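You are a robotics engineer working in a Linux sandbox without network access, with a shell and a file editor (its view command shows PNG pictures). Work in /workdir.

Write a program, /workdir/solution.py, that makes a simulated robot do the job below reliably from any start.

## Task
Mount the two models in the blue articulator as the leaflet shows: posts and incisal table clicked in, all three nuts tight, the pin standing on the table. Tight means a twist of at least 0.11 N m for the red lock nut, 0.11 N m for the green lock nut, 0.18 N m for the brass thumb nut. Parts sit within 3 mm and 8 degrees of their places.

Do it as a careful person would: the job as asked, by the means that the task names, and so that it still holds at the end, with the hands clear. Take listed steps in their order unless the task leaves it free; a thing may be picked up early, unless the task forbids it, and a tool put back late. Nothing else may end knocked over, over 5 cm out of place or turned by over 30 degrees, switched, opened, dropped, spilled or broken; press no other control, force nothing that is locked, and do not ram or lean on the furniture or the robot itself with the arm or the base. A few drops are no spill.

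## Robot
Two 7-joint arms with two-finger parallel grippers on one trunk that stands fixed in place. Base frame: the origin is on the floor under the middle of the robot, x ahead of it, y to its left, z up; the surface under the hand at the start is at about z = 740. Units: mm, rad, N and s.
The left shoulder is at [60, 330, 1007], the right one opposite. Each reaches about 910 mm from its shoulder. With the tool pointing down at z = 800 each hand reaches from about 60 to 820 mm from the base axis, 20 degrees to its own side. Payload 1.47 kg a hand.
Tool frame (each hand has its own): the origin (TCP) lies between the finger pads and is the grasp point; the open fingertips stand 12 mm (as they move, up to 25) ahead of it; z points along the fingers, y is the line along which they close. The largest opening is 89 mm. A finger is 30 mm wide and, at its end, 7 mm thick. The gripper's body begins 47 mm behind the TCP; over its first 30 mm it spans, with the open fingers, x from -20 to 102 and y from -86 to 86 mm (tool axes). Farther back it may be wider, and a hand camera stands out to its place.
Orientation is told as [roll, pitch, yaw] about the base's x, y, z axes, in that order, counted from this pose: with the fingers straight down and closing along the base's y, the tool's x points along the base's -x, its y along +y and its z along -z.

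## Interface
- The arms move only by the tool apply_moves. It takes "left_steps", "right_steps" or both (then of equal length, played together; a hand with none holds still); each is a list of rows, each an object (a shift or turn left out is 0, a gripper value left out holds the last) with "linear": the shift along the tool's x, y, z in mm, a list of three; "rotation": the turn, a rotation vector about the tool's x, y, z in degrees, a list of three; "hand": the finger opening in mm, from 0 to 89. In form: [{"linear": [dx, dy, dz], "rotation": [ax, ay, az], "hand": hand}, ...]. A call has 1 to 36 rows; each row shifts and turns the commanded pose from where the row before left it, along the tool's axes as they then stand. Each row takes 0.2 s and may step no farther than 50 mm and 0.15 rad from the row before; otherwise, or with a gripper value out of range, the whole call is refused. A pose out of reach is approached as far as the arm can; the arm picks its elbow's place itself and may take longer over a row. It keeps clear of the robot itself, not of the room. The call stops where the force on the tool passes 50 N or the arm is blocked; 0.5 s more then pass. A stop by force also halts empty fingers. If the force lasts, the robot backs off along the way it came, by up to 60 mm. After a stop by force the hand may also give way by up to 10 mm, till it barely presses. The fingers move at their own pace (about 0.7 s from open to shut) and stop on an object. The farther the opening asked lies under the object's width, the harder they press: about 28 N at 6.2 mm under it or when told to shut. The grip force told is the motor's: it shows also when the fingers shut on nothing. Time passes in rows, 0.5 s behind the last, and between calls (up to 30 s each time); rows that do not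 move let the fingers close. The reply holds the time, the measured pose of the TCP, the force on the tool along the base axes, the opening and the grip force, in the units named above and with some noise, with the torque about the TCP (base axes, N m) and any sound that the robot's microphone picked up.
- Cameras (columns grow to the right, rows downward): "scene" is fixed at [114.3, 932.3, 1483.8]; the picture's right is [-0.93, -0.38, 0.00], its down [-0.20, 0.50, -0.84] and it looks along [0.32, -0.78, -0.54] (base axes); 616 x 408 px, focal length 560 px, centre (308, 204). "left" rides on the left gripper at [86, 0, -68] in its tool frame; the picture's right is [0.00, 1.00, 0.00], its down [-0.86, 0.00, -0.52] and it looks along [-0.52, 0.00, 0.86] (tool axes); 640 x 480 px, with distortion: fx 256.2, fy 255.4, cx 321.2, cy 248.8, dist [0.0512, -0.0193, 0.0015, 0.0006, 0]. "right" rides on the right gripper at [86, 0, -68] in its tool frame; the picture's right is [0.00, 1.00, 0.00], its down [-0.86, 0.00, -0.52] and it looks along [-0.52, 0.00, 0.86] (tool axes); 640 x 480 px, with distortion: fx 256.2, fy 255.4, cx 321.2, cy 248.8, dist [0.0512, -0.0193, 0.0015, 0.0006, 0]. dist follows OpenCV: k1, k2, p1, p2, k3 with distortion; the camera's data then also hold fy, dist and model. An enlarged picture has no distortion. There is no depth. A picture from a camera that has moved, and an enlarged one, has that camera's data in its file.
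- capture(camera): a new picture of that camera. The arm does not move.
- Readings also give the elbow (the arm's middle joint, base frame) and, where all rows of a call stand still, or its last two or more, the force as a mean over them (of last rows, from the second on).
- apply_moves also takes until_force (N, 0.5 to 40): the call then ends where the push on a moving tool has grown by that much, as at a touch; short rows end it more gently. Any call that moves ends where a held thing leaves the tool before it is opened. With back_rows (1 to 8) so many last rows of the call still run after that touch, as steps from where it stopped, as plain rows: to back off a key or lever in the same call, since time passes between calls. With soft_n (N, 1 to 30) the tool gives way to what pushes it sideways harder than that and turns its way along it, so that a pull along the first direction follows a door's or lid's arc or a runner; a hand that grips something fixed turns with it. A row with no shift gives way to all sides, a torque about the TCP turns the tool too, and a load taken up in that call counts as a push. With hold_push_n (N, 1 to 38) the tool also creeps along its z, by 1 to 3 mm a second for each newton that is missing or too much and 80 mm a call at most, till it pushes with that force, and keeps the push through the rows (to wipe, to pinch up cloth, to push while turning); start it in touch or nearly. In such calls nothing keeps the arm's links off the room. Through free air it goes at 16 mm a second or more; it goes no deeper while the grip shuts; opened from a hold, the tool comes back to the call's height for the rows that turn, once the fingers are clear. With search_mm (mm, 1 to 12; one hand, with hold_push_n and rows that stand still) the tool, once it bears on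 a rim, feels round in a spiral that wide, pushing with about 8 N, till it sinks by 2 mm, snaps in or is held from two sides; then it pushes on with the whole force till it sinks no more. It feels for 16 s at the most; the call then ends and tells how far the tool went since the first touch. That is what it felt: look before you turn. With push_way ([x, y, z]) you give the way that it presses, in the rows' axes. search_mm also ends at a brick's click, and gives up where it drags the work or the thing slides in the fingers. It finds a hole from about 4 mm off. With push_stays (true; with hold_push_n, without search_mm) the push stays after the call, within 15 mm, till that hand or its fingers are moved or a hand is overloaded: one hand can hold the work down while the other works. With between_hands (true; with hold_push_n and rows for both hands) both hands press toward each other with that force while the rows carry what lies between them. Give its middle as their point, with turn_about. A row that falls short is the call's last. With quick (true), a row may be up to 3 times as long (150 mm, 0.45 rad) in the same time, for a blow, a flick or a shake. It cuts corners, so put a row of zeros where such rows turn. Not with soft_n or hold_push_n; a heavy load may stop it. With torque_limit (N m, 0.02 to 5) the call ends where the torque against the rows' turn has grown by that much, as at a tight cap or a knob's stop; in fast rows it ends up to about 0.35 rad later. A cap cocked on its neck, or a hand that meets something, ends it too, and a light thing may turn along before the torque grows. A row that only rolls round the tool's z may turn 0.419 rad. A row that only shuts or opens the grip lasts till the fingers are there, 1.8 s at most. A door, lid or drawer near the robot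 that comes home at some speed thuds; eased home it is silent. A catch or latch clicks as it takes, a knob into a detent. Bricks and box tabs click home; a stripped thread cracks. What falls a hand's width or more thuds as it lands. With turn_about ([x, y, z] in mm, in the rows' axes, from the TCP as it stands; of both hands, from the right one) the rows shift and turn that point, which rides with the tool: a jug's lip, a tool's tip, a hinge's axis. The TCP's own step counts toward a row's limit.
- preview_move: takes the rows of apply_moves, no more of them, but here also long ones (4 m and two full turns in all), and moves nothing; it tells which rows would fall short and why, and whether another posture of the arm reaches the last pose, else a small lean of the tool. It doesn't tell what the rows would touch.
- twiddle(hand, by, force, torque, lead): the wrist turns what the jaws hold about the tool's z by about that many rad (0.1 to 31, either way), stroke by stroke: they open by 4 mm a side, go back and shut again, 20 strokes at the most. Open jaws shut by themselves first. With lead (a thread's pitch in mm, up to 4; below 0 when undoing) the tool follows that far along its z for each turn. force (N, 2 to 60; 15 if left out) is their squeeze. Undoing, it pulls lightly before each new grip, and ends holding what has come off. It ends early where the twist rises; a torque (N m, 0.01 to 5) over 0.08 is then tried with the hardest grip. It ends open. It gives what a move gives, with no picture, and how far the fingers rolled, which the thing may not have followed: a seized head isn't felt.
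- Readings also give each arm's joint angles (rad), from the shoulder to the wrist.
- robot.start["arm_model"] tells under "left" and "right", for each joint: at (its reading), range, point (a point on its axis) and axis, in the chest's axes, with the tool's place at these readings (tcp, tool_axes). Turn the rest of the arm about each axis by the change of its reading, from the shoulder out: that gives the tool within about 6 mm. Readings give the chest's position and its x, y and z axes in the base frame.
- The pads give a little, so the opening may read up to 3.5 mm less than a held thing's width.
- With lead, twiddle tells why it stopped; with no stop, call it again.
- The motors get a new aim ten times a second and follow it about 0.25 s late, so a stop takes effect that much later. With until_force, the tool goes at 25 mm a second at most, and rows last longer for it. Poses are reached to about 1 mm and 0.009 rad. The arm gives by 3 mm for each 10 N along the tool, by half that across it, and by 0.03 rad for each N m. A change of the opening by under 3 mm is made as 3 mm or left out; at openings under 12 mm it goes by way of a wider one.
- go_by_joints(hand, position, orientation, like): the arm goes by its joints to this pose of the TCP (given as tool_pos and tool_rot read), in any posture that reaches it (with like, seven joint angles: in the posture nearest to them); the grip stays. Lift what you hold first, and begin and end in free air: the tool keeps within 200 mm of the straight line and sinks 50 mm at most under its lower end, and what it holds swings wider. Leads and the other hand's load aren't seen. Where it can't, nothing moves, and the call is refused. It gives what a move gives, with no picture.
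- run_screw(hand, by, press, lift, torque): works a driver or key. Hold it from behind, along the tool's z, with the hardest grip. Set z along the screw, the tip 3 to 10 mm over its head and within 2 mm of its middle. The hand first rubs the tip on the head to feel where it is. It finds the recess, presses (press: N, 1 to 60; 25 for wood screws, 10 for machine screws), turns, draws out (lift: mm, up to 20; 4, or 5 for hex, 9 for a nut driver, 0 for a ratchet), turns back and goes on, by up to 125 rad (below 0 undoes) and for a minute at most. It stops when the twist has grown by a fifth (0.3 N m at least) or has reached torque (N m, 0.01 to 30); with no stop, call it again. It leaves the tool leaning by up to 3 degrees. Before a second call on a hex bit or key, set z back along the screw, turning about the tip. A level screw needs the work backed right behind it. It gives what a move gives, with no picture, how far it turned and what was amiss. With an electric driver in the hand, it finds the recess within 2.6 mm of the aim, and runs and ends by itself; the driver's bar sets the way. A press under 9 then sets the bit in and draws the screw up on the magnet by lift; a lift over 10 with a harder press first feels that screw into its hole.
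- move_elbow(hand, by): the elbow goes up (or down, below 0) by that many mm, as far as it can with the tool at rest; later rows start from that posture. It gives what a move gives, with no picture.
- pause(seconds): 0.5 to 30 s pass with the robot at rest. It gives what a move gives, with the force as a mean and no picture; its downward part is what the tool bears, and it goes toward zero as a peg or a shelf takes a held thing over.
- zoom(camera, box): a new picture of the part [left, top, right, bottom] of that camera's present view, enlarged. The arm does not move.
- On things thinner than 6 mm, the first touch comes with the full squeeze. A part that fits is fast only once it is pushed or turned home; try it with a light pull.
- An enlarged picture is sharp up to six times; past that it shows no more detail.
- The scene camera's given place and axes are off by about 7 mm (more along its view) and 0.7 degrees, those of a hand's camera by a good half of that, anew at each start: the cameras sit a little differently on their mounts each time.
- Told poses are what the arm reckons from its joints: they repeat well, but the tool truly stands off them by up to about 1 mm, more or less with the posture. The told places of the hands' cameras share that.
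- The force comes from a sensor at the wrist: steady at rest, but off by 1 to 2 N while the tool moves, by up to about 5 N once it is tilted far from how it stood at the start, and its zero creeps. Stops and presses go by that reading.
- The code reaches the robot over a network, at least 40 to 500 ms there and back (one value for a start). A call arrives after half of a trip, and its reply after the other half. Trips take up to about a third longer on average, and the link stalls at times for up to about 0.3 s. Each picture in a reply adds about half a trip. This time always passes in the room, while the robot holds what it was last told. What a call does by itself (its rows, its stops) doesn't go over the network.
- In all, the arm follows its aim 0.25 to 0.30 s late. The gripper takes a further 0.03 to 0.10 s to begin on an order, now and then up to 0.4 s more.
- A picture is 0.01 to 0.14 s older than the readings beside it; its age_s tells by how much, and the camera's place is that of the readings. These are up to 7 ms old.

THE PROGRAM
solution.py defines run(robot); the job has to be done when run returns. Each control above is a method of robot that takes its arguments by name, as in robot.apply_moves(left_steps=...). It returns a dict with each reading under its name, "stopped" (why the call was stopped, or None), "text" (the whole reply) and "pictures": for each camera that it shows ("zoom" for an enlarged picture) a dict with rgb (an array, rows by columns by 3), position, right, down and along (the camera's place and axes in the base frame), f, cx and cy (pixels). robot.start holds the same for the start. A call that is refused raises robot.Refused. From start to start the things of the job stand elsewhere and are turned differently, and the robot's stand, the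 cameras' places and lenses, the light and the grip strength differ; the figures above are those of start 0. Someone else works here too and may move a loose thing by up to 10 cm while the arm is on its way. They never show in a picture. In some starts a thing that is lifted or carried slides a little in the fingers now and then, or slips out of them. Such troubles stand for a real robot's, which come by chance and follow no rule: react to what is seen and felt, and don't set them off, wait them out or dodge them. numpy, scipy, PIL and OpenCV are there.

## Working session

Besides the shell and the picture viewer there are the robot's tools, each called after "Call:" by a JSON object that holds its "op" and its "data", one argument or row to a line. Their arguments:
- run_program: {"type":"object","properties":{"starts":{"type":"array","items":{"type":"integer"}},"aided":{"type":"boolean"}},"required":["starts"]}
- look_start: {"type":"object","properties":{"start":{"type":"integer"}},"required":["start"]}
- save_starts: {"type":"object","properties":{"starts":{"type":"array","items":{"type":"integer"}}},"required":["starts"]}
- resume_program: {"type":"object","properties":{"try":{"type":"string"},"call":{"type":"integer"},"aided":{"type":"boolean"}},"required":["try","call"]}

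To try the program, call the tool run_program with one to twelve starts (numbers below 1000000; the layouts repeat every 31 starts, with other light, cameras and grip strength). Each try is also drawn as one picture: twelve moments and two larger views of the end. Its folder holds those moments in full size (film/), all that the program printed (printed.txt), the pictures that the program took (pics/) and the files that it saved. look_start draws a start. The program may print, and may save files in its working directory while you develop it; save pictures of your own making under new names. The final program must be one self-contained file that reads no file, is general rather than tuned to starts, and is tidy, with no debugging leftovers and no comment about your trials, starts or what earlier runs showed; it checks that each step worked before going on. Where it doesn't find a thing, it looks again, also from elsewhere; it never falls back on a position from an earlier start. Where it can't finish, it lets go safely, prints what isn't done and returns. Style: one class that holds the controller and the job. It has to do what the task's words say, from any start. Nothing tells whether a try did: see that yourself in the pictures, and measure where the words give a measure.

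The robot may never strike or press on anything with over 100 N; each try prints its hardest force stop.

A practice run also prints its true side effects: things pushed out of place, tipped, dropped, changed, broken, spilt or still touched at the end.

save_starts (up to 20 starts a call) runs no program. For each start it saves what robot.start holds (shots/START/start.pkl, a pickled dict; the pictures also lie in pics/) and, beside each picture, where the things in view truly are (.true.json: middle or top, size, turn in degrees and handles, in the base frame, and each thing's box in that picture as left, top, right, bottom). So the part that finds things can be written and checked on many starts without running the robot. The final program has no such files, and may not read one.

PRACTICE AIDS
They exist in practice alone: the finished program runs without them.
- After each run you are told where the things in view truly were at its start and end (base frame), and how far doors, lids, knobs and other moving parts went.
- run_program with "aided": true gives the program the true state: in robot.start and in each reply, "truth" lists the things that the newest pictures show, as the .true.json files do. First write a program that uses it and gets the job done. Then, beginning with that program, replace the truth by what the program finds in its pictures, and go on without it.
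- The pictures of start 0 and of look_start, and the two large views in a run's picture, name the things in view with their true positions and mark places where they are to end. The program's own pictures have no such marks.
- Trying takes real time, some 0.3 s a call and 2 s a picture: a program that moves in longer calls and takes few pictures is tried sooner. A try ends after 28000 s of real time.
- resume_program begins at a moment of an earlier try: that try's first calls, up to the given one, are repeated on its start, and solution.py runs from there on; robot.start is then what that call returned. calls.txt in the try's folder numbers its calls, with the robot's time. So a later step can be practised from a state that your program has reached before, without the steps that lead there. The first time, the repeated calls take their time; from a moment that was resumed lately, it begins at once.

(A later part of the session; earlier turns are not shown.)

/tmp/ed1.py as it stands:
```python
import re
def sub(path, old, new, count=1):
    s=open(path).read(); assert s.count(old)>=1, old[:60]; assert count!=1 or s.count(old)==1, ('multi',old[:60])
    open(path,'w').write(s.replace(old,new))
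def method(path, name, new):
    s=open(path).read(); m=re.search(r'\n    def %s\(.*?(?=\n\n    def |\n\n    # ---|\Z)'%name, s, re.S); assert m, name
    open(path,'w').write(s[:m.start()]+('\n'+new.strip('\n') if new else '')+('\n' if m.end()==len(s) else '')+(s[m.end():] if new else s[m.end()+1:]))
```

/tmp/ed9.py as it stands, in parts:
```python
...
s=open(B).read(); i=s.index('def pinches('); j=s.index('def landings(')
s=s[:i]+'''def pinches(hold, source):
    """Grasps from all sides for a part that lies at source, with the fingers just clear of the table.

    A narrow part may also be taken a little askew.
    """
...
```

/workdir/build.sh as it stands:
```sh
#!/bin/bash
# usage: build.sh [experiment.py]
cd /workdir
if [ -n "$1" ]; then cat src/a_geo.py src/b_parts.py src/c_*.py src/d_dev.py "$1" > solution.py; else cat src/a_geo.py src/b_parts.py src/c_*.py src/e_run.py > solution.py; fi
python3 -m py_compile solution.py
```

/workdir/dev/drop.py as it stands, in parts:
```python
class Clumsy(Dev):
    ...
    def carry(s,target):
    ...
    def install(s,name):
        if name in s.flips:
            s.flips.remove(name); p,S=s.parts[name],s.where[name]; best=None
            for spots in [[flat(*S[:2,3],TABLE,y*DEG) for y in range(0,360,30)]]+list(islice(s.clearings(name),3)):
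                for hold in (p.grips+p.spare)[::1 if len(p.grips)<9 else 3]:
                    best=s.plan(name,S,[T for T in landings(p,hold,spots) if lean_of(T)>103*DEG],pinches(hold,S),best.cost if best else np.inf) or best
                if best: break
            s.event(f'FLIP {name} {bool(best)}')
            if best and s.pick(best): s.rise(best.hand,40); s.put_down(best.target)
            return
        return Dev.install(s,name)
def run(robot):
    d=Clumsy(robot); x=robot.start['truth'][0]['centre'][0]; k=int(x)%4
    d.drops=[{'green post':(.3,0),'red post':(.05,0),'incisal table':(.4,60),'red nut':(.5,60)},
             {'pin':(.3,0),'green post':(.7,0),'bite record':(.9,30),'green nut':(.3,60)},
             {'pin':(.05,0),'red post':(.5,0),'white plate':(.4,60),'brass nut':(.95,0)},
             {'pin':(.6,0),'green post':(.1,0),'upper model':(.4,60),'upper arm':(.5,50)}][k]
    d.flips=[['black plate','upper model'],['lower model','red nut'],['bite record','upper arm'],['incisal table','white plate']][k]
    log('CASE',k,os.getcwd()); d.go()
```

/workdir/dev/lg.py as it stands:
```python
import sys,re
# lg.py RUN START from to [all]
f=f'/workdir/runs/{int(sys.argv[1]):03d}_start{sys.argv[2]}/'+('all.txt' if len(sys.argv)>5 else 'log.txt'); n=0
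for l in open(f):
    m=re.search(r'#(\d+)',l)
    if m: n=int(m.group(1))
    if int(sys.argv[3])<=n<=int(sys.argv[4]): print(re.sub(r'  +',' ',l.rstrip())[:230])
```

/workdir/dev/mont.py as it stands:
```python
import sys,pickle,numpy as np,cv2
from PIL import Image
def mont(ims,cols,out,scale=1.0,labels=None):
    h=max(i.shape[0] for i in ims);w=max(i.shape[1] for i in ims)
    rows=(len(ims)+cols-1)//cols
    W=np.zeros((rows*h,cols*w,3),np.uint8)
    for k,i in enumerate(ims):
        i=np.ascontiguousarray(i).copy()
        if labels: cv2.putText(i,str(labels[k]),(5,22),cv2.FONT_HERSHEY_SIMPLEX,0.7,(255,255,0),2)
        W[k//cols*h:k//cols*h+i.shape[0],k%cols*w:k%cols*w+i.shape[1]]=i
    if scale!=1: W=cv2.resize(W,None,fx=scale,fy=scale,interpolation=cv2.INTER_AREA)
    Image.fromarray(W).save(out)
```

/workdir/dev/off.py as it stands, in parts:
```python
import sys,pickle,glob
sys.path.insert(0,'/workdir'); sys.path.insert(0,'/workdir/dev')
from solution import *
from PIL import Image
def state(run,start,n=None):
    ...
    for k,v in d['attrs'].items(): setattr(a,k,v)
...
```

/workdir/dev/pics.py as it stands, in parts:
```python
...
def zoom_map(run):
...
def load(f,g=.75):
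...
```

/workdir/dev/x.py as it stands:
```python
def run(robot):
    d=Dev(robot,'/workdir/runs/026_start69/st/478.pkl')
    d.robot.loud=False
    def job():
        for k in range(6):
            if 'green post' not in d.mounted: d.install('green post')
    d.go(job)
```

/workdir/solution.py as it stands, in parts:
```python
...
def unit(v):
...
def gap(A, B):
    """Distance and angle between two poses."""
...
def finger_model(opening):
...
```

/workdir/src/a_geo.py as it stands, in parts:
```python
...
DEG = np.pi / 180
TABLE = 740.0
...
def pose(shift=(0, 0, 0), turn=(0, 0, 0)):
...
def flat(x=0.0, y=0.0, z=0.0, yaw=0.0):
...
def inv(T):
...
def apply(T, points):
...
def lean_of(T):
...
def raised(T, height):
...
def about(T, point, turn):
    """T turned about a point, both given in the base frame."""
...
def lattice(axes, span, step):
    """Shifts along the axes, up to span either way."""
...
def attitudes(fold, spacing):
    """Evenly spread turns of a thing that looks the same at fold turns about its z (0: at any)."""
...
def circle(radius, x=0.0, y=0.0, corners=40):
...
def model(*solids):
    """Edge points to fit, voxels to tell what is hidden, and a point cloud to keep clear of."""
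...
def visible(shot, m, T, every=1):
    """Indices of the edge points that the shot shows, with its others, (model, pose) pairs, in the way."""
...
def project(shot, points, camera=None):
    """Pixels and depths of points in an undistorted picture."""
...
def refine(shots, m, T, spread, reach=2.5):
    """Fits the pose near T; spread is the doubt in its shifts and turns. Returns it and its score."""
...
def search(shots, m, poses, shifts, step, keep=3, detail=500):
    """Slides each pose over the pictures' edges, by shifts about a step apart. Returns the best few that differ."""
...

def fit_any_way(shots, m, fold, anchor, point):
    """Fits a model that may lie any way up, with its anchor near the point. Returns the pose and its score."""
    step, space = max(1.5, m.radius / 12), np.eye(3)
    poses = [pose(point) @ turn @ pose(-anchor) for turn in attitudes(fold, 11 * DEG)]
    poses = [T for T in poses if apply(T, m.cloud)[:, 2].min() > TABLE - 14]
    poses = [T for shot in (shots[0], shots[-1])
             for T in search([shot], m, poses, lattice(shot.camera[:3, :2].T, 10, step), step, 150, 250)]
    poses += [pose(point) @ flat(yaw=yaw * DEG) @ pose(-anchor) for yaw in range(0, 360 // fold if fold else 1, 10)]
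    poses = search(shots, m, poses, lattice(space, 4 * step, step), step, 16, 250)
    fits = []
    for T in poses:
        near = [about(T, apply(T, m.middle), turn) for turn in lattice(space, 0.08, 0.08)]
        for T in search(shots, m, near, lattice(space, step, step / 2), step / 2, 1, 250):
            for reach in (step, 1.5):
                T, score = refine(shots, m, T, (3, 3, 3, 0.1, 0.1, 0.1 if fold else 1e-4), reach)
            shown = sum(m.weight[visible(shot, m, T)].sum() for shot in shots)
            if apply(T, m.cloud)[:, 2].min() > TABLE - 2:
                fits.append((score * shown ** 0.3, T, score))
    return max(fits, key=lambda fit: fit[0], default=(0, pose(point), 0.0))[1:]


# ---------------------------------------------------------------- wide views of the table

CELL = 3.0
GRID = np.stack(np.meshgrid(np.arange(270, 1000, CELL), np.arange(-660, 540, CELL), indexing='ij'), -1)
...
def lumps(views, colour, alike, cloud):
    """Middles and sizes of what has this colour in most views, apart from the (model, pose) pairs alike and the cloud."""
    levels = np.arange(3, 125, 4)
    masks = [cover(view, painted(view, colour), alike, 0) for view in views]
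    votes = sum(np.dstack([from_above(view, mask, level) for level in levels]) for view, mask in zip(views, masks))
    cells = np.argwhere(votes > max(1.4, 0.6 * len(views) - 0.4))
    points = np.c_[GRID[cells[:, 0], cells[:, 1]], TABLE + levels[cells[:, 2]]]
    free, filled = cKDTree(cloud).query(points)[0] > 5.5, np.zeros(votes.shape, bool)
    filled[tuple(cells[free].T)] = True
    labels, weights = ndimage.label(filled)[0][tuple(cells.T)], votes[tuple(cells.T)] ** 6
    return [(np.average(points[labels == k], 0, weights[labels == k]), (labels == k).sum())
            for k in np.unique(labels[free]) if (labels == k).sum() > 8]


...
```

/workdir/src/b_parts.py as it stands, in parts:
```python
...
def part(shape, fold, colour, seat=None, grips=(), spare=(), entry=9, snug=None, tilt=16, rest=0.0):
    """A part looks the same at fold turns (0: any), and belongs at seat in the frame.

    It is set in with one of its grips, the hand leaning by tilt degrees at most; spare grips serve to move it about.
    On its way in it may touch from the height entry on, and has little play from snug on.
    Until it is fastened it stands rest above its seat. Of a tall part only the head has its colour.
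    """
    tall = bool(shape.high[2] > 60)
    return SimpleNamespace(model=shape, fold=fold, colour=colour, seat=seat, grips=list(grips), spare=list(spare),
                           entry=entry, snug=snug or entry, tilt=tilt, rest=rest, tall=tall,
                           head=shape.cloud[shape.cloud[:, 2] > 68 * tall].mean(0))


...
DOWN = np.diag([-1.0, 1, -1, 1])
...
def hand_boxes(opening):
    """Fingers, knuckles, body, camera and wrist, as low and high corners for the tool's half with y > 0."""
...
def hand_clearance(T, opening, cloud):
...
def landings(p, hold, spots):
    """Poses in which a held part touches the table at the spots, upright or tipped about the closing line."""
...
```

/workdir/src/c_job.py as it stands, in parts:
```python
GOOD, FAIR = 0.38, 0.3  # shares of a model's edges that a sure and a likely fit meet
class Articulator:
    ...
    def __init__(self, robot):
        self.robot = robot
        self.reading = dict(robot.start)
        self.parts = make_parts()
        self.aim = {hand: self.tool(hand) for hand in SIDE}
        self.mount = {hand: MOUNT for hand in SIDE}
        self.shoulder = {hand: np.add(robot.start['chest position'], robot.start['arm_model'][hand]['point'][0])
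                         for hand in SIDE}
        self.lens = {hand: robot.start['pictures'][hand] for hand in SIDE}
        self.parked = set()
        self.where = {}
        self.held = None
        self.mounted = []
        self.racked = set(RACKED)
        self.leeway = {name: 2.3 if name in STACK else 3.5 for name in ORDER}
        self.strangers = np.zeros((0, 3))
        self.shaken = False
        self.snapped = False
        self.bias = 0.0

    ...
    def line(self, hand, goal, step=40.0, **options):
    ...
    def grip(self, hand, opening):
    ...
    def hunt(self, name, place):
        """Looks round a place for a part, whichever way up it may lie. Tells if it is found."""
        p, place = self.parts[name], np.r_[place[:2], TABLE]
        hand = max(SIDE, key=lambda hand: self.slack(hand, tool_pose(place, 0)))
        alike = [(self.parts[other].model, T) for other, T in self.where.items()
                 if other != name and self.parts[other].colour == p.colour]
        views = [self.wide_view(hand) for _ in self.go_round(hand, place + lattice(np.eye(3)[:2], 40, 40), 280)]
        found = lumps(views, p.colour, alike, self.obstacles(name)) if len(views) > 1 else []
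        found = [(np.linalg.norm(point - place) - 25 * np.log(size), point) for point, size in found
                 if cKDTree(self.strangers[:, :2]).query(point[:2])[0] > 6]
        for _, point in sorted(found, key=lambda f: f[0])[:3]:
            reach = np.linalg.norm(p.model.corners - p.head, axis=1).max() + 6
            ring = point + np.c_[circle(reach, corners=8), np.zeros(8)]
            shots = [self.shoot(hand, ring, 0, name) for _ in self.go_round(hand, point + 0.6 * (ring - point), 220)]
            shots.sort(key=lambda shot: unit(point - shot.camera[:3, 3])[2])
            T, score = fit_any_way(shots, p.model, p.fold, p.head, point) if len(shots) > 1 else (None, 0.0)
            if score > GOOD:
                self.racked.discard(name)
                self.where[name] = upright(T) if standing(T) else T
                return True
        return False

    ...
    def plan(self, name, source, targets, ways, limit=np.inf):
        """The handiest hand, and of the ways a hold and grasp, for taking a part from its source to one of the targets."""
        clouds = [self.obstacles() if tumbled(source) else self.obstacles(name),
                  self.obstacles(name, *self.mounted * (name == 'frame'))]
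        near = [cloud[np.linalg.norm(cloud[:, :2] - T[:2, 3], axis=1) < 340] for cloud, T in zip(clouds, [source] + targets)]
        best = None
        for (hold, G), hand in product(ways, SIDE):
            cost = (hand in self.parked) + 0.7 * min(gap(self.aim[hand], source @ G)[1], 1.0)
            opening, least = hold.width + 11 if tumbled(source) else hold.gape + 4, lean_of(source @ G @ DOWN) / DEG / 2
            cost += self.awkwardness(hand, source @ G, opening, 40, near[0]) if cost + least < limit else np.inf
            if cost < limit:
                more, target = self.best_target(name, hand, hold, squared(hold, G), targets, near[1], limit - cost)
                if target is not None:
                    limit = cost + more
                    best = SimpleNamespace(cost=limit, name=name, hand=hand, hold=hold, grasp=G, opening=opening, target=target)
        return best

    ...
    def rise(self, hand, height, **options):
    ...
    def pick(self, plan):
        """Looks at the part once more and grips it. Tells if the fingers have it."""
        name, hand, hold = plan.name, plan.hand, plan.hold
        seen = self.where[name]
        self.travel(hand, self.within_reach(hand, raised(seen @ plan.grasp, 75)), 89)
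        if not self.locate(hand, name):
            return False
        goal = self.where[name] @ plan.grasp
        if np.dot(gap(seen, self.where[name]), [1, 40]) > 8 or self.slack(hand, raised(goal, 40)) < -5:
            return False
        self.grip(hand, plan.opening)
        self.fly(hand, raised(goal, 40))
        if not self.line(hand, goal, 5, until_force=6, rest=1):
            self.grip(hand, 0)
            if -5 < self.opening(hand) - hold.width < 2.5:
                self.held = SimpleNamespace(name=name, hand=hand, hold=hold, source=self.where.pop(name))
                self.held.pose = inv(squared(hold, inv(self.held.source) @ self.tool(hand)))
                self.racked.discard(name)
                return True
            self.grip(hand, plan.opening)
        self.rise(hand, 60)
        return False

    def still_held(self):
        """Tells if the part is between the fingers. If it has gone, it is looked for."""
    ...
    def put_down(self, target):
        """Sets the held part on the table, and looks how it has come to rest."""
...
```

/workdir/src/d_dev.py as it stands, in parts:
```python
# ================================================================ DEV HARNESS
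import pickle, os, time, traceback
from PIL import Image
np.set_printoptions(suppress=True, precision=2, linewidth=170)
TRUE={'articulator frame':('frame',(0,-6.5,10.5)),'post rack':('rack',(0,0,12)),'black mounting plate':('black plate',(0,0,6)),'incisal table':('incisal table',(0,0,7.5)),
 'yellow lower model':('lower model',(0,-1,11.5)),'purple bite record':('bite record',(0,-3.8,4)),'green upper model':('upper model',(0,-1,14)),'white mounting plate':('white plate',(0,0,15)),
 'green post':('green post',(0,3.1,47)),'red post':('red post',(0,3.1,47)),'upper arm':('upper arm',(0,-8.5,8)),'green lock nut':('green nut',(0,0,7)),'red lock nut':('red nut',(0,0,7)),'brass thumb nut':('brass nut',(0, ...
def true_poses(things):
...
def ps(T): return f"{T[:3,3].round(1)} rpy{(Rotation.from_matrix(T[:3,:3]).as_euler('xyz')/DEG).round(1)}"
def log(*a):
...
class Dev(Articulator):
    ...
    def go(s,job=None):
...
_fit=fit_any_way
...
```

Call:
{"op": "resume_program", "data": {
  "try": "026_start69",
  "call": 478,
  "aided": true
}}

```text
start 69: the program ran to its end; ended at 1219 s after 71 calls; force stops 0; side effects: none; picture: runs/028_start69/film.png
truly, at the start (base frame, mm): articulator frame middle [601.0, -82.0, 750.0], turned -87.0 degrees; incisal pin middle [753.0, -6.0, 789.0], turned -94.0 degrees; black mounting plate middle [434.0, -90.0, 746.0], turned 143.0 degrees; white mounting plate middle [594.0, 196.0, 755.0], turned 0.0 degrees; yellow lower model middle [383.0, 113.0, 752.0], turned -110.0 degrees; purple bite record middle [394.0, -214.0, 744.0], turned -69.0 degrees; green upper model middle [608.0, 54.0, 754.0], turned 64.0 degrees; upper arm middle [740.0, -293.0, 748.0], turned -90.0 degrees; red post middle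 [759.0, 41.0, 793.0], turned -94.0 degrees; red lock nut middle [591.0, -182.0, 747.0], turned 39.0 degrees; green post middle [762.0, 93.0, 793.0], turned -94.0 degrees; green lock nut middle [631.0, -338.0, 747.0], turned 128.0 degrees; incisal table middle [536.0, -240.0, 747.0], turned 0.0 degrees; brass thumb nut middle [471.0, 59.0, 747.0], turned -78.0 degrees; premolar die middle [569.0, -434.0, 763.0], turned -90.0 degrees; small steel ring middle [549.0, 295.0, 767.0], turned -90.0 degrees
truly, at the end (base frame, mm): articulator frame middle [601.0, -82.0, 750.0], turned -87.0 degrees; incisal pin middle [758.0, -2.0, 789.0], turned -92.0 degrees; black mounting plate middle [608.0, -82.0, 758.0], turned -87.0 degrees; white mounting plate middle [608.0, -82.0, 824.0], turned 94.0 degrees; yellow lower model middle [607.0, -82.0, 772.0], turned -87.0 degrees; purple bite record middle [604.0, -82.0, 784.0], turned 93.0 degrees; green upper model middle [607.0, -82.0, 800.0], turned -86.0 degrees; upper arm middle [740.0, -293.0, 748.0], turned -90.0 degrees; red post middle [763.0, 44.0, 793.0], turned -92.0 degrees; red lock nut middle [591.0, -182.0, 747.0], turned 39.0 degrees; green post middle [430.0, -120.0, 747.0], turned -109.0 degrees; green lock nut middle [631.0, -338.0, 747.0], turned 128.0 degrees; incisal table middle [545.0, -85.0, 760.0], turned 2.0 degrees; brass thumb nut middle [471.0, 59.0, 747.0], turned -78.0 degrees; ring carrier middle [599.0, 510.0, 747.0], turned -90.0 degrees; blue sprue base middle [549.0, 645.0, 751.0], turned -90.0 degrees
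solution.py:1312: UserWarning: Gimbal lock detected. Setting third angle to zero since it is not possible to uniquely determine all angles.
  self.put_down(plan.target)
t=1218.8 real=177 calls=549; #478 aside green post; #485 pick failed green post; #485 aside green post; #491 pick failed green post; #491 aside green post; #497 pick failed green post; #497 aside green post; #503 pick failed green post; #503 aside green post; #509 pick failed green post; #509 aside green post; #549 hunt green post True lean 90
```

```bash
cd /workdir && python3 dev/lg.py 28 69 478 491 all | cut -c1-250; grep -v "^   #" runs/028_start69/log.txt | cut -c1-170 | grep -v "^!!\|===="; python3 dev/lg.py 28 69 509 524 all | cut -c1-200
```

```text
 #479 t=1059.0 r [707.8, -27.4, 845.1] F [-0.4, 0.6, 0.7] w 88.5 | M [-0.14, -0.04, -0.01] [ 0.2 0.8 0.3 1.3 0.2 0.8 -1.5]
 #480 t=1060.4 r [707.7, -27.4, 845.1] F [-0.2, 0.5, 0.6] w 88.5 | M [-0.12, -0.02, 0.01] [ 0.2 0.8 0.3 1.3 0.2 0.8 -1.5]
 #482 t=1062.8 r [708.3, -27.2, 845.6] F [-0.7, 0.6, 0.7] w 25.2 | M [-0.13, -0.07, -0.03] [ 0.2 0.8 0.3 1.3 0.2 0.8 -1.5]
 #483 t=1064.2 r [705.5, -27.1, 811.1] F [-0.5, 0.1, 0.7] w 25.2 | M [-0.07, -0.05, 0.0] [ 0.2 0.9 0.3 1.4 0.2 0.7 -1.5]
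 #484 t=1066.8 r until_force=6 [706.9, -26.8, 777.8] F [-0.9, 0.2, 1.1] w 25.2 | stopped in row 9 (right hand): TOUCH; M [-0.05, -0.06, -0.01] [ 0.2 0.9 0.3 1.4 0.2 0.6 -1.5]
 #485 t=1069.0 r [707.2, -27.4, 837.4] F [-0.5, 0.1, 0.7] w 25.2 | M [-0.07, -0.05, -0.01] [ 0.1 0.8 0.3 1.3 0.2 0.7 -1.5]
 #486 t=1075.9 r [706.4, -27.3, 845.9] F [-0.7, 0.5, 0.8] w 88.9 | M [-0.13, -0.06, -0.02] [ 0.1 0.8 0.3 1.3 0.2 0.8 -1.5]
 #488 t=1078.2 r [706.6, -27.5, 846.3] F [-0.3, 0.5, 0.7] w 24.8 | M [-0.12, -0.02, -0.01] [ 0.1 0.8 0.3 1.3 0.2 0.8 -1.5]
 #489 t=1079.7 r [706.6, -27.4, 811.0] F [-0.4, 0.3, 0.6] w 24.8 | M [-0.09, -0.04, 0.0] [ 0.1 0.9 0.3 1.3 0.2 0.7 -1.5]
 #490 t=1082.3 r until_force=6 [708.1, -27.2, 777.6] F [-0.2, 0.5, 1.3] w 24.8 | stopped in row 9 (right hand): TOUCH; M [-0.13, -0.01, 0.0] [ 0.1 0.9 0.3 1.3 0.2 0.6 -1.5]
 #491 t=1084.5 r [708.5, -27.2, 837.3] F [-0.5, 0.4, 0.7] w 24.8 | M [-0.12, -0.04, -0.01] [ 0.1 0.8 0.3 1.3 0.2 0.7 -1.5]
PICK green post right lean 114 hand lean 26 turn 0 cost 314
  #481 measure green post 0.71 [710.1 -40.1 745.6] rpy[-100.6  -89.5   17.3] d=[-1.  -0.1  0.5] err[-0.3 -0.1 -1.5] -39 tilt 90
PICK green post right lean 114 hand lean 26 turn 0 cost 313
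  #487 measure green post 0.70 [710.1 -39.9 745.7] rpy[-107.7  -89.6   24.4] d=[-1.  -0.2  0.7] err[-0.3  0.2 -1.5] -39 tilt 90
PICK green post right lean 114 hand lean 26 turn 0 cost 313
  #493 measure green post 0.70 [710.2 -40.  745.9] rpy[-119.2  -89.7   35.9] d=[-0.8 -0.1  0.6] err[-0.3  0.  -1.2] -39 tilt 90
PICK green post right lean 114 hand lean 26 turn 0 cost 313
  #499 measure green post 0.71 [710.2 -40.2 745.5] rpy[-130.6  -89.7   47.3] d=[-1.2 -0.1  0.4] err[-0.2 -0.2 -1.7] -39 tilt 90
PICK green post right lean 114 hand lean 26 turn 0 cost 313
  #505 measure green post 0.70 [710.3 -40.  745.7] rpy[-133.1  -89.8   49.8] d=[-1.   0.   0.6] err[-0.1  0.1 -1.5] -39 tilt 90
PICK green post right lean 114 hand lean 26 turn 0 cost 313
  #511 measure green post 0.70 [710.2 -40.3 745.7] rpy[-140.8  -89.8   57.5] d=[-1.  -0.1  0.3] err[-0.2 -0.3 -1.4] -39 tilt 90
  PUT DOWN [ 387.7 -140.8  746.9] rpy[-150.  -90.    0.] lean 90 hand lean 24
  #519 held green post 0.63 change [-2.5  1.2  1.1] rpy[-0.2  2.9 -0.1] w=14.0 err[ 0.1  0.2 -1.3] -107 tilt 90
  approach 0.5,-1.3 0.7,-0.6 0.7,-0.7 0.3,0.2
  touch [ 0.1  0.3 -0.3] 0.3
  #547 any way 5 shots 0.56 [ 386.9 -140.5  746.7] rpy[-72.  -89.7 -78.4] from [ 451. -110.  753.]
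  hunted [ 386.9 -140.5  746.7] rpy[-72.  -89.7 -78.4]  err[-0.7 -0.  -0.2] -41 tilt 90 real 60
 #509 t=1130.4 r [708.0, -27.0, 836.4] F [-0.3, 0.4, 0.7] w 24.8 | M [-0.11, -0.04, -0.01] [ 0.1 0.8 0.3 1.3 0.2 0.7 -1.5]
 #510 t=1137.4 r [706.3, -27.6, 846.8] F [-0.3, 0.3, 0.6] w 88.9 | M [-0.09, -0.04, 0.0] [ 0.1 0.8 0.3 1.3 0.2 0.8 -1.4]
 #512 t=1139.8 r [706.3, -27.6, 846.9] F [-0.5, 0.5, 0.6] w 24.8 | M [-0.11, -0.06, -0.02] [ 0.1 0.8 0.3 1.3 0.2 0.8 -1.4]
 #513 t=1141.3 r [706.8, -27.6, 811.7] F [-0.1, 0.4, 0.9] w 24.8 | M [-0.12, -0.01, 0.0] [ 0.1 0.9 0.3 1.3 0.2 0.7 -1.5]
 #514 t=1143.9 r until_force=6 [706.7, -27.7, 771.6] F [-0.2, 0.5, 1.6] w 24.8 | M [-0.11, -0.09, -0.03] [ 0.1 1. 0.3 1.3 0.2 0.6 -1.5]
 #515 t=1145.5 r [706.5, -27.7, 771.5] F [-0.8, 0.2, 0.7] w 14.0 | M [-0.11, -0.05, -0.02] [ 0.1 1. 0.3 1.3 0.2 0.6 -1.5]
 #516 t=1147.3 r [706.5, -27.7, 811.4] F [-0.5, 0.1, -0.1] w 14.0 | M [-0.07, -0.06, -0.02] [ 0.1 0.9 0.4 1.3 0.2 0.7 -1.5]
 #517 t=1151.4 r [399.6, -136.4, 826.8] F [-0.5, 0.1, 0.0] w 14.0 | M [-0.05, -0.02, 0.01] [ 0.2 -0.1 0.4 2.8 0.5 0. -0.4]
 #520 t=1153.9 r [400.0, -135.3, 826.7] F [-0.6, 0.3, -0.2] w 14.0 | M [-0.05, -0.05, -0.01] [ 0.1 -0.1 0.5 2.8 0.4 0.1 -0.3]
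 #521 t=1157.3 r until_force=7 [400.2, -134.6, 786.3] F [-0.4, -0.2, -0.2] w 14.0 | M [0.0, -0.04, 0.03] [ 0.2 0. 0.4 2.8 0. -0.1 -0. ]
 #522 t=1158.7 r until_force=7 [400.2, -134.7, 784.1] F [-0.7, 0.0, -0.1] w 14.0 | M [-0.02, -0.07, 0.01] [ 0.3 0.1 0.3 2.8 0. -0.1 -0. ]
 #523 t=1160.1 r until_force=7 [399.8, -133.8, 782.8] F [-0.5, 0.0, 0.0] w 14.0 | M [-0.01, -0.03, 0.02] [ 0.5 0.1 0. 2.8 0.1 -0.1 -0. ]
 #524 t=1162.8 r until_force=4 [399.6, -133.7, 773.3] F [-0.9, 0.4, 0.0] w 14.0 | stopped in row 10 (right hand): TOUCH; M [-0.08, -0.08, -0.01] [ 0.5 0.1 0. 2.8 0.1 -0.1 -0. ]
```

```bash
cd /workdir && cat > /tmp/t9.py <<'EOF'
import sys,time; sys.path.insert(0,'/workdir/dev')
from off import *
a=state(28,69,478); r=pickle.load(open('/workdir/runs/028_start69/shots/481.pkl','rb')); W=true_poses(r['truth'].values())
T=r['shot']['tool'].copy(); T[:3,3]=[706.9,-26.8,777.8]; print(ps(T@DOWN))
for n in ('pin','red post','rack','frame','white plate','upper model'):
    for P,l in ((a.where[n],'known'),(W[n],'true')):
        c=apply(P,a.parts[n].model.corners if n in('pin','red post') else a.parts[n].model.cloud); loc=apply(inv(T),c)
        d=[hand_clearance(T,25,c[i:i+1]) for i in range(len(c))]; i=np.argmin(d); print(n,l,round(d[i],1),loc[i].round(1),end=' | ')
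    print()
print(hand_boxes(25).round().tolist())
EOF
python3 /tmp/t9.py; python3 dev/pics.py 28.69 481 519
```

```text
[706.9 -26.8 777.8] rpy[  8.7  24.  -83.1]
pin known 4.8 [ 23.6  51.8 -26.8] | pin true 5.7 [ 24.1  51.5 -26.2] | 
red post known 40.2 [ 72.   50.1 -15.7] | red post true 40.1 [ 72.   49.5 -15.3] | 
rack known 1.2 [-8.5 20.1 25.9] | rack true 0.6 [-6.6 20.1 21.8] | 
frame known 18.8 [-15.7 -44.2   7.8] | frame true 18.2 [-16.1 -43.5   8.2] | 
white plate known 16.7 [-24.2 -70.7 -61.1] | white plate true 16.6 [-24.6 -70.5 -61.8] | 
upper model known 18.4 [ -5.9 -72.9 -42.7] | upper model true 17.6 [-18.1 -72.1 -48.5] | 
[[[-15.0, 12.0, 6.0], [15.0, 20.0, 25.0]], [[-16.0, 12.0, -17.0], [16.0, 26.0, 6.0]], [[-18.0, 12.0, -30.0], [18.0, 38.0, -17.0]], [[-20.0, 0.0, -110.0], [20.0, 54.0, -30.0]], [[55.0, 0.0, -125.0], [110.0, 25.0, -47.0]], [[-48.0, 0.0, -300.0], [48.0, 55.0, -77.0]]]Traceback (most recent call last):
  File "/workdir/dev/pics.py", line 17, in <module>
    else: ims.append(load(zm[int(n)]))
                          ~~^^^^^^^^
KeyError: 481
```

```bash
cd /workdir && grep -h -B1 "hunt .* True" runs/02[4-8]*/log.txt | grep -v "^--" | sed 's/\[.*//' | paste - - | cut -c1-100; cat > /tmp/ed10.py <<'EOF'
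import sys; sys.path.insert(0,'/tmp')
from ed1 import *
C='src/c_job.py'; D='src/d_dev.py'
sub(C,"        self.shaken = False\n        self.snapped","        self.misses = []\n        self.shaken = False\n        self.snapped")
sub(C,"""            if cost < limit:
                more,""","""            if cost < limit:
                cost += 30 * sum(np.dot(gap(source @ G, T), [1, 60]) < 16 for T in self.misses)
                more,""")
sub(C,"""            self.grip(hand, plan.opening)
        self.rise(hand, 60)""","""            self.grip(hand, plan.opening)
        self.misses.append(goal)
        self.rise(hand, 60)""")
sub(D,"import pickle, os, time, traceback\n","import pickle, os, time, traceback, warnings\nwarnings.filterwarnings('ignore','Gimbal')\n")
EOF
python3 /tmp/ed10.py; cat > /tmp/t10.py <<'EOF'
import sys,time; sys.path.insert(0,'/workdir/dev')
from off import *
from pics import zoom_map
import solution
def shot_of(run,st,n,name,a):
    d=f'/workdir/runs/{run:03d}_start{st}'; r=pickle.load(open(f'{d}/shots/{n}.pkl','rb')); s=SimpleNamespace(**r['shot'])
    s.image=cv2.GaussianBlur(np.array(Image.open(zoom_map(d)[n]).convert('RGB')).astype(np.float32),(0,0),1.0)
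    s.others=[(finger_model(round(r['opening'])),s.tool)]+[(a.parts[k].model,T) for k,T in r['where'].items() if k!=name and np.linalg.norm(T[:2,3]-r['where'][name][:2,3])<200]
    return s
if __name__=='__main__':
  for st,ns,pt in ((66,[413,415,417,419,421],(705,132,833)),(67,[301,303,305,307,309],(692,43,833))):
    a=state(26,st); zm=zoom_map(f'/workdir/runs/026_start{st}'); name='green post'; p=a.parts[name]; pt=np.array(pt,float)
    shots=[shot_of(26,st,n,name,a) for n in ns if n in zm]; shots.sort(key=lambda shot: unit(pt - shot.camera[:3, 3])[2])
    t=time.time(); T,sc=solution._fit(shots,p.model,p.fold,p.head,pt); print(len(shots),ps(T),sc,time.time()-t)
EOF
./build.sh dev/x.py; OMP_NUM_THREADS=1 python3 /tmp/t10.py
```

```text
  #233 any way 5 shots 0.63 	!! hunt white plate True lean 137
  #214 any way 5 shots 0.52 	!! hunt bite record True lean 0
  #317 any way 5 shots 0.65 	!! hunt white plate True lean 0
  #421 any way 5 shots 0.60 	!! hunt red post True lean 90
  #307 any way 5 shots 0.58 	!! hunt upper model True lean 14
  #209 any way 5 shots 0.64 	!! hunt upper model True lean 0
  #194 any way 5 shots 0.60 	!! hunt lower model True lean 180
  #241 any way 5 shots 0.49 	!! hunt lower model True lean 0
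  #300 any way 5 shots 0.64 	!! hunt bite record True lean 11
  #342 any way 5 shots 0.53 	!! hunt bite record True lean 0
  #471 any way 5 shots 0.51 	!! hunt green post True lean 90
  #547 any way 5 shots 0.56 	!! hunt green post True lean 90
5 [688.6  96.9 759.6] rpy[-21.4   6.6 -10.8] 0.16656375583370878 38.60157561302185
2 [691.8 -43.3 773.8] rpy[  65.9   -3.3 -176.3] 0.36105882354820457 29.67893624305725
```

```bash
cd /workdir && cat > /tmp/t11.py <<'EOF'
exec(open('/tmp/t10.py').read().split("if __name__")[0])
from mont import mont
st=66; ns=[413,415,417,419,421]; a=state(26,st); name='green post'; p=a.parts[name]
shots=[shot_of(26,st,n,name,a) for n in ns]; T=true_poses(a.truth.values())[name]; print(ps(T),apply(T,p.head),p.head)
T2,sc=refine(shots,p.model,T,(3,3,3,.1,.1,.1),2.5); print(ps(T2),sc,[round(refine([s],p.model,T2,(.1,)*3+(1e-3,)*3,1)[1],2) for s in shots],[len(visible(s,p.model,T2)) for s in shots],len(p.model.points))
ims=[]
for s in shots:
    im=np.clip(255*(s.image/np.percentile(s.image,99))**.75,0,255).astype(np.uint8)
    for u in project(s,apply(T2,p.model.points[visible(s,p.model,T2)]))[0]: cv2.circle(im,tuple(np.round(u).astype(int).tolist()),1,(255,255,0),-1)
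    ims.append(im[100:380,180:460]); print(project(s,apply(T,p.head))[1]/s.f,end=' ')
mont(ims,5,'/tmp/m.png')
EOF
OMP_NUM_THREADS=1 python3 /tmp/t11.py
```

```text
[702.9 131.5 764. ] rpy[  0.   0. -99.] [705.5  131.02 841.79] [ 0.06  2.61 77.79]
[703.4 132.2 764.2] rpy[  0.1  -0.  -99. ] 0.48295059557667613 [np.float64(0.55), np.float64(0.48), np.float64(0.53), np.float64(0.5), np.float64(0.6)] [403, 182, 296, 108, 342] 722
0.3129667910551291 0.328585842546295 0.34488024668130834 0.3425443415284234 0.32811218617797405 
```

```bash
cd /workdir && cat > /tmp/ed11.py <<'EOF'
import sys; sys.path.insert(0,'/tmp')
from ed1 import *
A='src/a_geo.py'; B='src/b_parts.py'; C='src/c_job.py'
sub(B,"head=shape.cloud[shape.cloud[:, 2] > 68 * tall].mean(0))","head=shape.cloud[(shape.cloud[:, 2] > 62 * tall) & (shape.cloud[:, 2] < 86)].mean(0))")
s=open(A).read(); i=s.index('def fit_any_way('); j=s.index('# ---------------------------------------------------------------- wide views')
s=s[:i]+'''def fit_any_way(shots, m, fold, anchor, point):
    """Fits a model that may lie any way up, with its anchor near the point. Returns the pose and its score."""
    def anchored(T):
        return pose(point - apply(T, anchor)) @ T

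    step, space = max(1.5, m.radius / 14), np.eye(3)
    poses = [T for T in map(anchored, attitudes(fold, 11 * DEG)) if apply(T, m.cloud)[:, 2].min() > TABLE - 14]
    poses = [anchored(T) for shot in (shots[0], shots[-1])
             for T in search([shot], m, poses, lattice(shot.camera[:3, :2].T, 7, step), step, 150, 250)]
    level = [anchored(flat(yaw=yaw * DEG)) for yaw in range(0, 360 // fold if fold else 1, 10)]
    shifts = lattice(space, 9, step)
    fits = []
    for T in search(shots, m, poses, shifts, step, 16, 250) + search(shots, m, level, shifts, step, 4, 250):
        near = [about(T, apply(T, m.middle), turn) for turn in lattice(space, 0.08, 0.08)]
        for T in search(shots, m, near, lattice(space, step, step / 2), step / 2, 1, 250):
            for reach in (step, 1.5):
                T, score = refine(shots, m, T, (3, 3, 3, 0.1, 0.1, 0.1 if fold else 1e-4), reach)
            shown = sum(m.weight[visible(shot, m, T)].sum() for shot in shots)
            if apply(T, m.cloud)[:, 2].min() > TABLE - 2:
                fits.append((score * shown ** 0.3, T, score))
    return max(fits, key=lambda fit: fit[0], default=(0, pose(point), 0.0))[1:]


'''+s[j:]
open(A,'w').write(s)
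sub(C,"            if score > GOOD:\n                self.racked.discard","            if score > GOOD + 0.03:\n                self.racked.discard")
EOF
python3 /tmp/ed11.py; ./build.sh dev/x.py; cat > /tmp/t12.py <<'EOF'
exec(open('/tmp/t10.py').read().split("if __name__")[0])
import re,os
cases=[]
for d in sorted(glob.glob('/workdir/runs/02[4689]_*')+glob.glob('/workdir/runs/03*')):
    if not os.path.exists(d+'/log.txt'): continue
    name=None; first=False
    for l in open(d+'/log.txt'):
        m=re.match(r'==== hunt (.*): call (\d+)',l)
        if m: name=m.group(1)
        m=re.match(r'  #(\d+) any way (\d) shots (\S+) .* from \[(.*)\]',l)
        if m: cases.append((int(d.split('/')[-1][:3]),int(d.split('start')[1]),name,int(m.group(1)),int(m.group(2)),float(m.group(3)),np.array(m.group(4).split(),float)))
k=0
for run,st,name,n,cnt,sc0,pt in cases:
    d=f'/workdir/runs/{run:03d}_start{st}'; th=pickle.load(open(f'{d}/shots/{n}.pkl','rb'))['truth']; t=[t for q,t in th.items() if q in TRUE and TRUE[q][0]==name][0]
    if np.linalg.norm(pt-t['centre'])>45: continue
    k+=1
    if k%2!=int(sys.argv[1]) or run<int(sys.argv[2]): continue
    ns=sorted(int(f[:4]) for f in os.listdir(d+'/ov') if 'any' in f); grp=[q for q in ns if abs(q-n)<13]
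    a=state(run,st); p=a.parts[name]
    sh=[shot_of(run,st,q,name,a) for q in grp]; sh=[s for s in sh if np.linalg.norm(project(s,pt)[0]-(320,240))<90][:cnt]; sh.sort(key=lambda shot: unit(pt - shot.camera[:3, 3])[2])
    t0=time.time(); T,sc=solution._fit(sh,p.model,p.fold,p.head,pt)
    print(run,st,name,len(sh),f'{sc0} -> {sc:.2f} lean {lean_of(T)/DEG:.0f} true {t.get("tilt",0)} err',(apply(T,TRUE[t['name']][1])-t['centre']).round(1),'anchor',(apply(T,p.head)-pt).round(),f'{time.time()-t0:.0f}s',flush=True)
EOF
export OMP_NUM_THREADS=1; (timeout 570 python3 /tmp/t12.py 0 0 > /tmp/o1 2>&1 & timeout 570 python3 /tmp/t12.py 1 0 > /tmp/o2 2>&1; wait); cat /tmp/o1 /tmp/o2
```

```text
26 64 bite record 5 0.52 -> 0.52 lean 1 true 104 err [  6.6  30.3 -32.2] anchor [  1.   2. -10.] 16s
26 64 red post 5 0.6 -> 0.60 lean 90 true 90 err [0.3 0.5 0.1] anchor [-2.  1. -6.] 36s
26 66 upper model 5 0.58 -> 0.58 lean 14 true 14 err [0.2 0.4 0.3] anchor [ 1.  5. -8.] 34s
26 66 green post 5 0.19 -> 0.54 lean 0 true 0 err [0.4 0.7 0.2] anchor [2. 1. 4.] 46s
26 66 green post 5 0.26 -> 0.55 lean 0 true 0 err [ 0.2  0.8 -0.1] anchor [ 1. -0.  3.] 49s
26 67 green post 5 0.15 -> 0.58 lean 0 true 0 err [-0.4  0.4 -0.1] anchor [1. 0. 3.] 46s
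26 67 green post 5 0.19 -> 0.64 lean 0 true 0 err [-0.1  0.2 -0.1] anchor [11.  1.  3.] 46s
26 69 lower model 5 0.6 -> 0.60 lean 180 true 180 err [ 0.1  0.5 -0.1] anchor [ 4. -2. -7.] 25s
26 69 bite record 5 0.64 -> 0.64 lean 11 true 168 err [-1.1 -0.4  0. ] anchor [ 0. -2. -7.] 29s
26 69 green post 5 0.51 -> 0.51 lean 90 true 90 err [-0.1 -0.6 -0.1] anchor [-5.  0. -6.] 34s
24 35 white plate 5 0.63 -> 0.63 lean 137 true 137 err [-0.  -0.8  0.9] anchor [ 2.  1. -5.] 13s
26 64 white plate 5 0.65 -> 0.65 lean 0 true 0 err [ 0.3 -0.5  0.1] anchor [  2.   1. -11.] 19s
26 66 incisal table 5 0.26 -> 0.26 lean 62 true 0 err [ 0.4 -0.8 16.5] anchor [ -9.   4. -10.] 23s
26 66 green post 5 0.17 -> 0.52 lean 0 true 0 err [0.4 0.7 0.2] anchor [ 1. -0.  3.] 46s
26 66 green post 5 0.19 -> 0.49 lean 0 true 0 err [ 0.5  0.4 -0.1] anchor [-1.  1.  3.] 46s
26 67 upper model 5 0.64 -> 0.64 lean 0 true 0 err [-0.6 -0.3  0.2] anchor [  2.   0. -10.] 39s
26 67 green post 5 0.18 -> 0.66 lean 0 true 0 err [-0.3  0.4 -0.1] anchor [-1. -1.  3.] 44s
26 67 green post 5 0.15 -> 0.56 lean 0 true 0 err [-0.2  0.3 -0.1] anchor [1. 0. 3.] 43s
26 69 lower model 5 0.49 -> 0.49 lean 1 true 0 err [ 0.3  0.3 -1. ] anchor [  1.   3. -12.] 23s
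26 69 bite record 5 0.53 -> 0.53 lean 0 true 172 err [-1.2  1.  -4.1] anchor [  0.  -0. -10.] 19s
Traceback (most recent call last):
  File "/tmp/t12.py", line 20, in <module>
    sh=[shot_of(run,st,q,name,a) for q in grp]; sh=[s for s in sh if np.linalg.norm(project(s,pt)[0]-(320,240))<90][:cnt]; sh.sort(key=lambda shot: unit(pt - shot.camera[:3, 3])[2])
        ~~~~~~~^^^^^^^^^^^^^^^^^
  File "<string>", line 7, in shot_of
KeyError: 541
```

```bash
cd /workdir && cat > /tmp/ed12.py <<'EOF'
import sys; sys.path.insert(0,'/tmp')
from ed1 import *
sub('src/a_geo.py',"""    return [(np.average(points[labels == k], 0, weights[labels == k]), (labels == k).sum())""","""    points[:, 2] -= np.interp(points[:, 2] - TABLE, (30, 60), (6, 0))  # seen from above, low things seem to reach higher
    return [(np.average(points[labels == k], 0, weights[labels == k]), (labels == k).sum())""")
sub('dev/drop.py',"[T for T in landings(p,hold,spots) if lean_of(T)>103*DEG]","[raised(T,35) for T in landings(p,hold,spots) if lean_of(T)>118*DEG]")
sub('dev/drop.py',"s.put_down(best.target)","s.carry(best.target); s.line(best.hand,best.target@inv(s.held.pose)); s.grip(best.hand,89); s.grip(best.hand,0); s.still_held()")
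s=open('dev/drop.py').read(); i=s.index('    d.drops=[')
open('dev/drop.py','w').write(s[:i]+"""    d.drops=[{'green post':(.15,0),'red post':(.5,0),'pin':(.1,0),'red nut':(.5,30)},
             {'pin':(.3,0),'green post':(.02,0),'green nut':(.85,20)},
             {'pin':(.02,0),'red post':(.3,10),'brass nut':(.95,0)},
             {'pin':(.5,0),'green post':(.3,0),'upper arm':(.85,20)}][k]
    d.flips=[['black plate'],['red nut','white plate'],['upper arm'],['incisal table']][k]
    log('CASE',k); d.go()
""")
EOF
python3 /tmp/ed12.py; ./build.sh dev/drop.py; rm -rf src_v3; cp -r src src_v3
```

```text
(no output)
```

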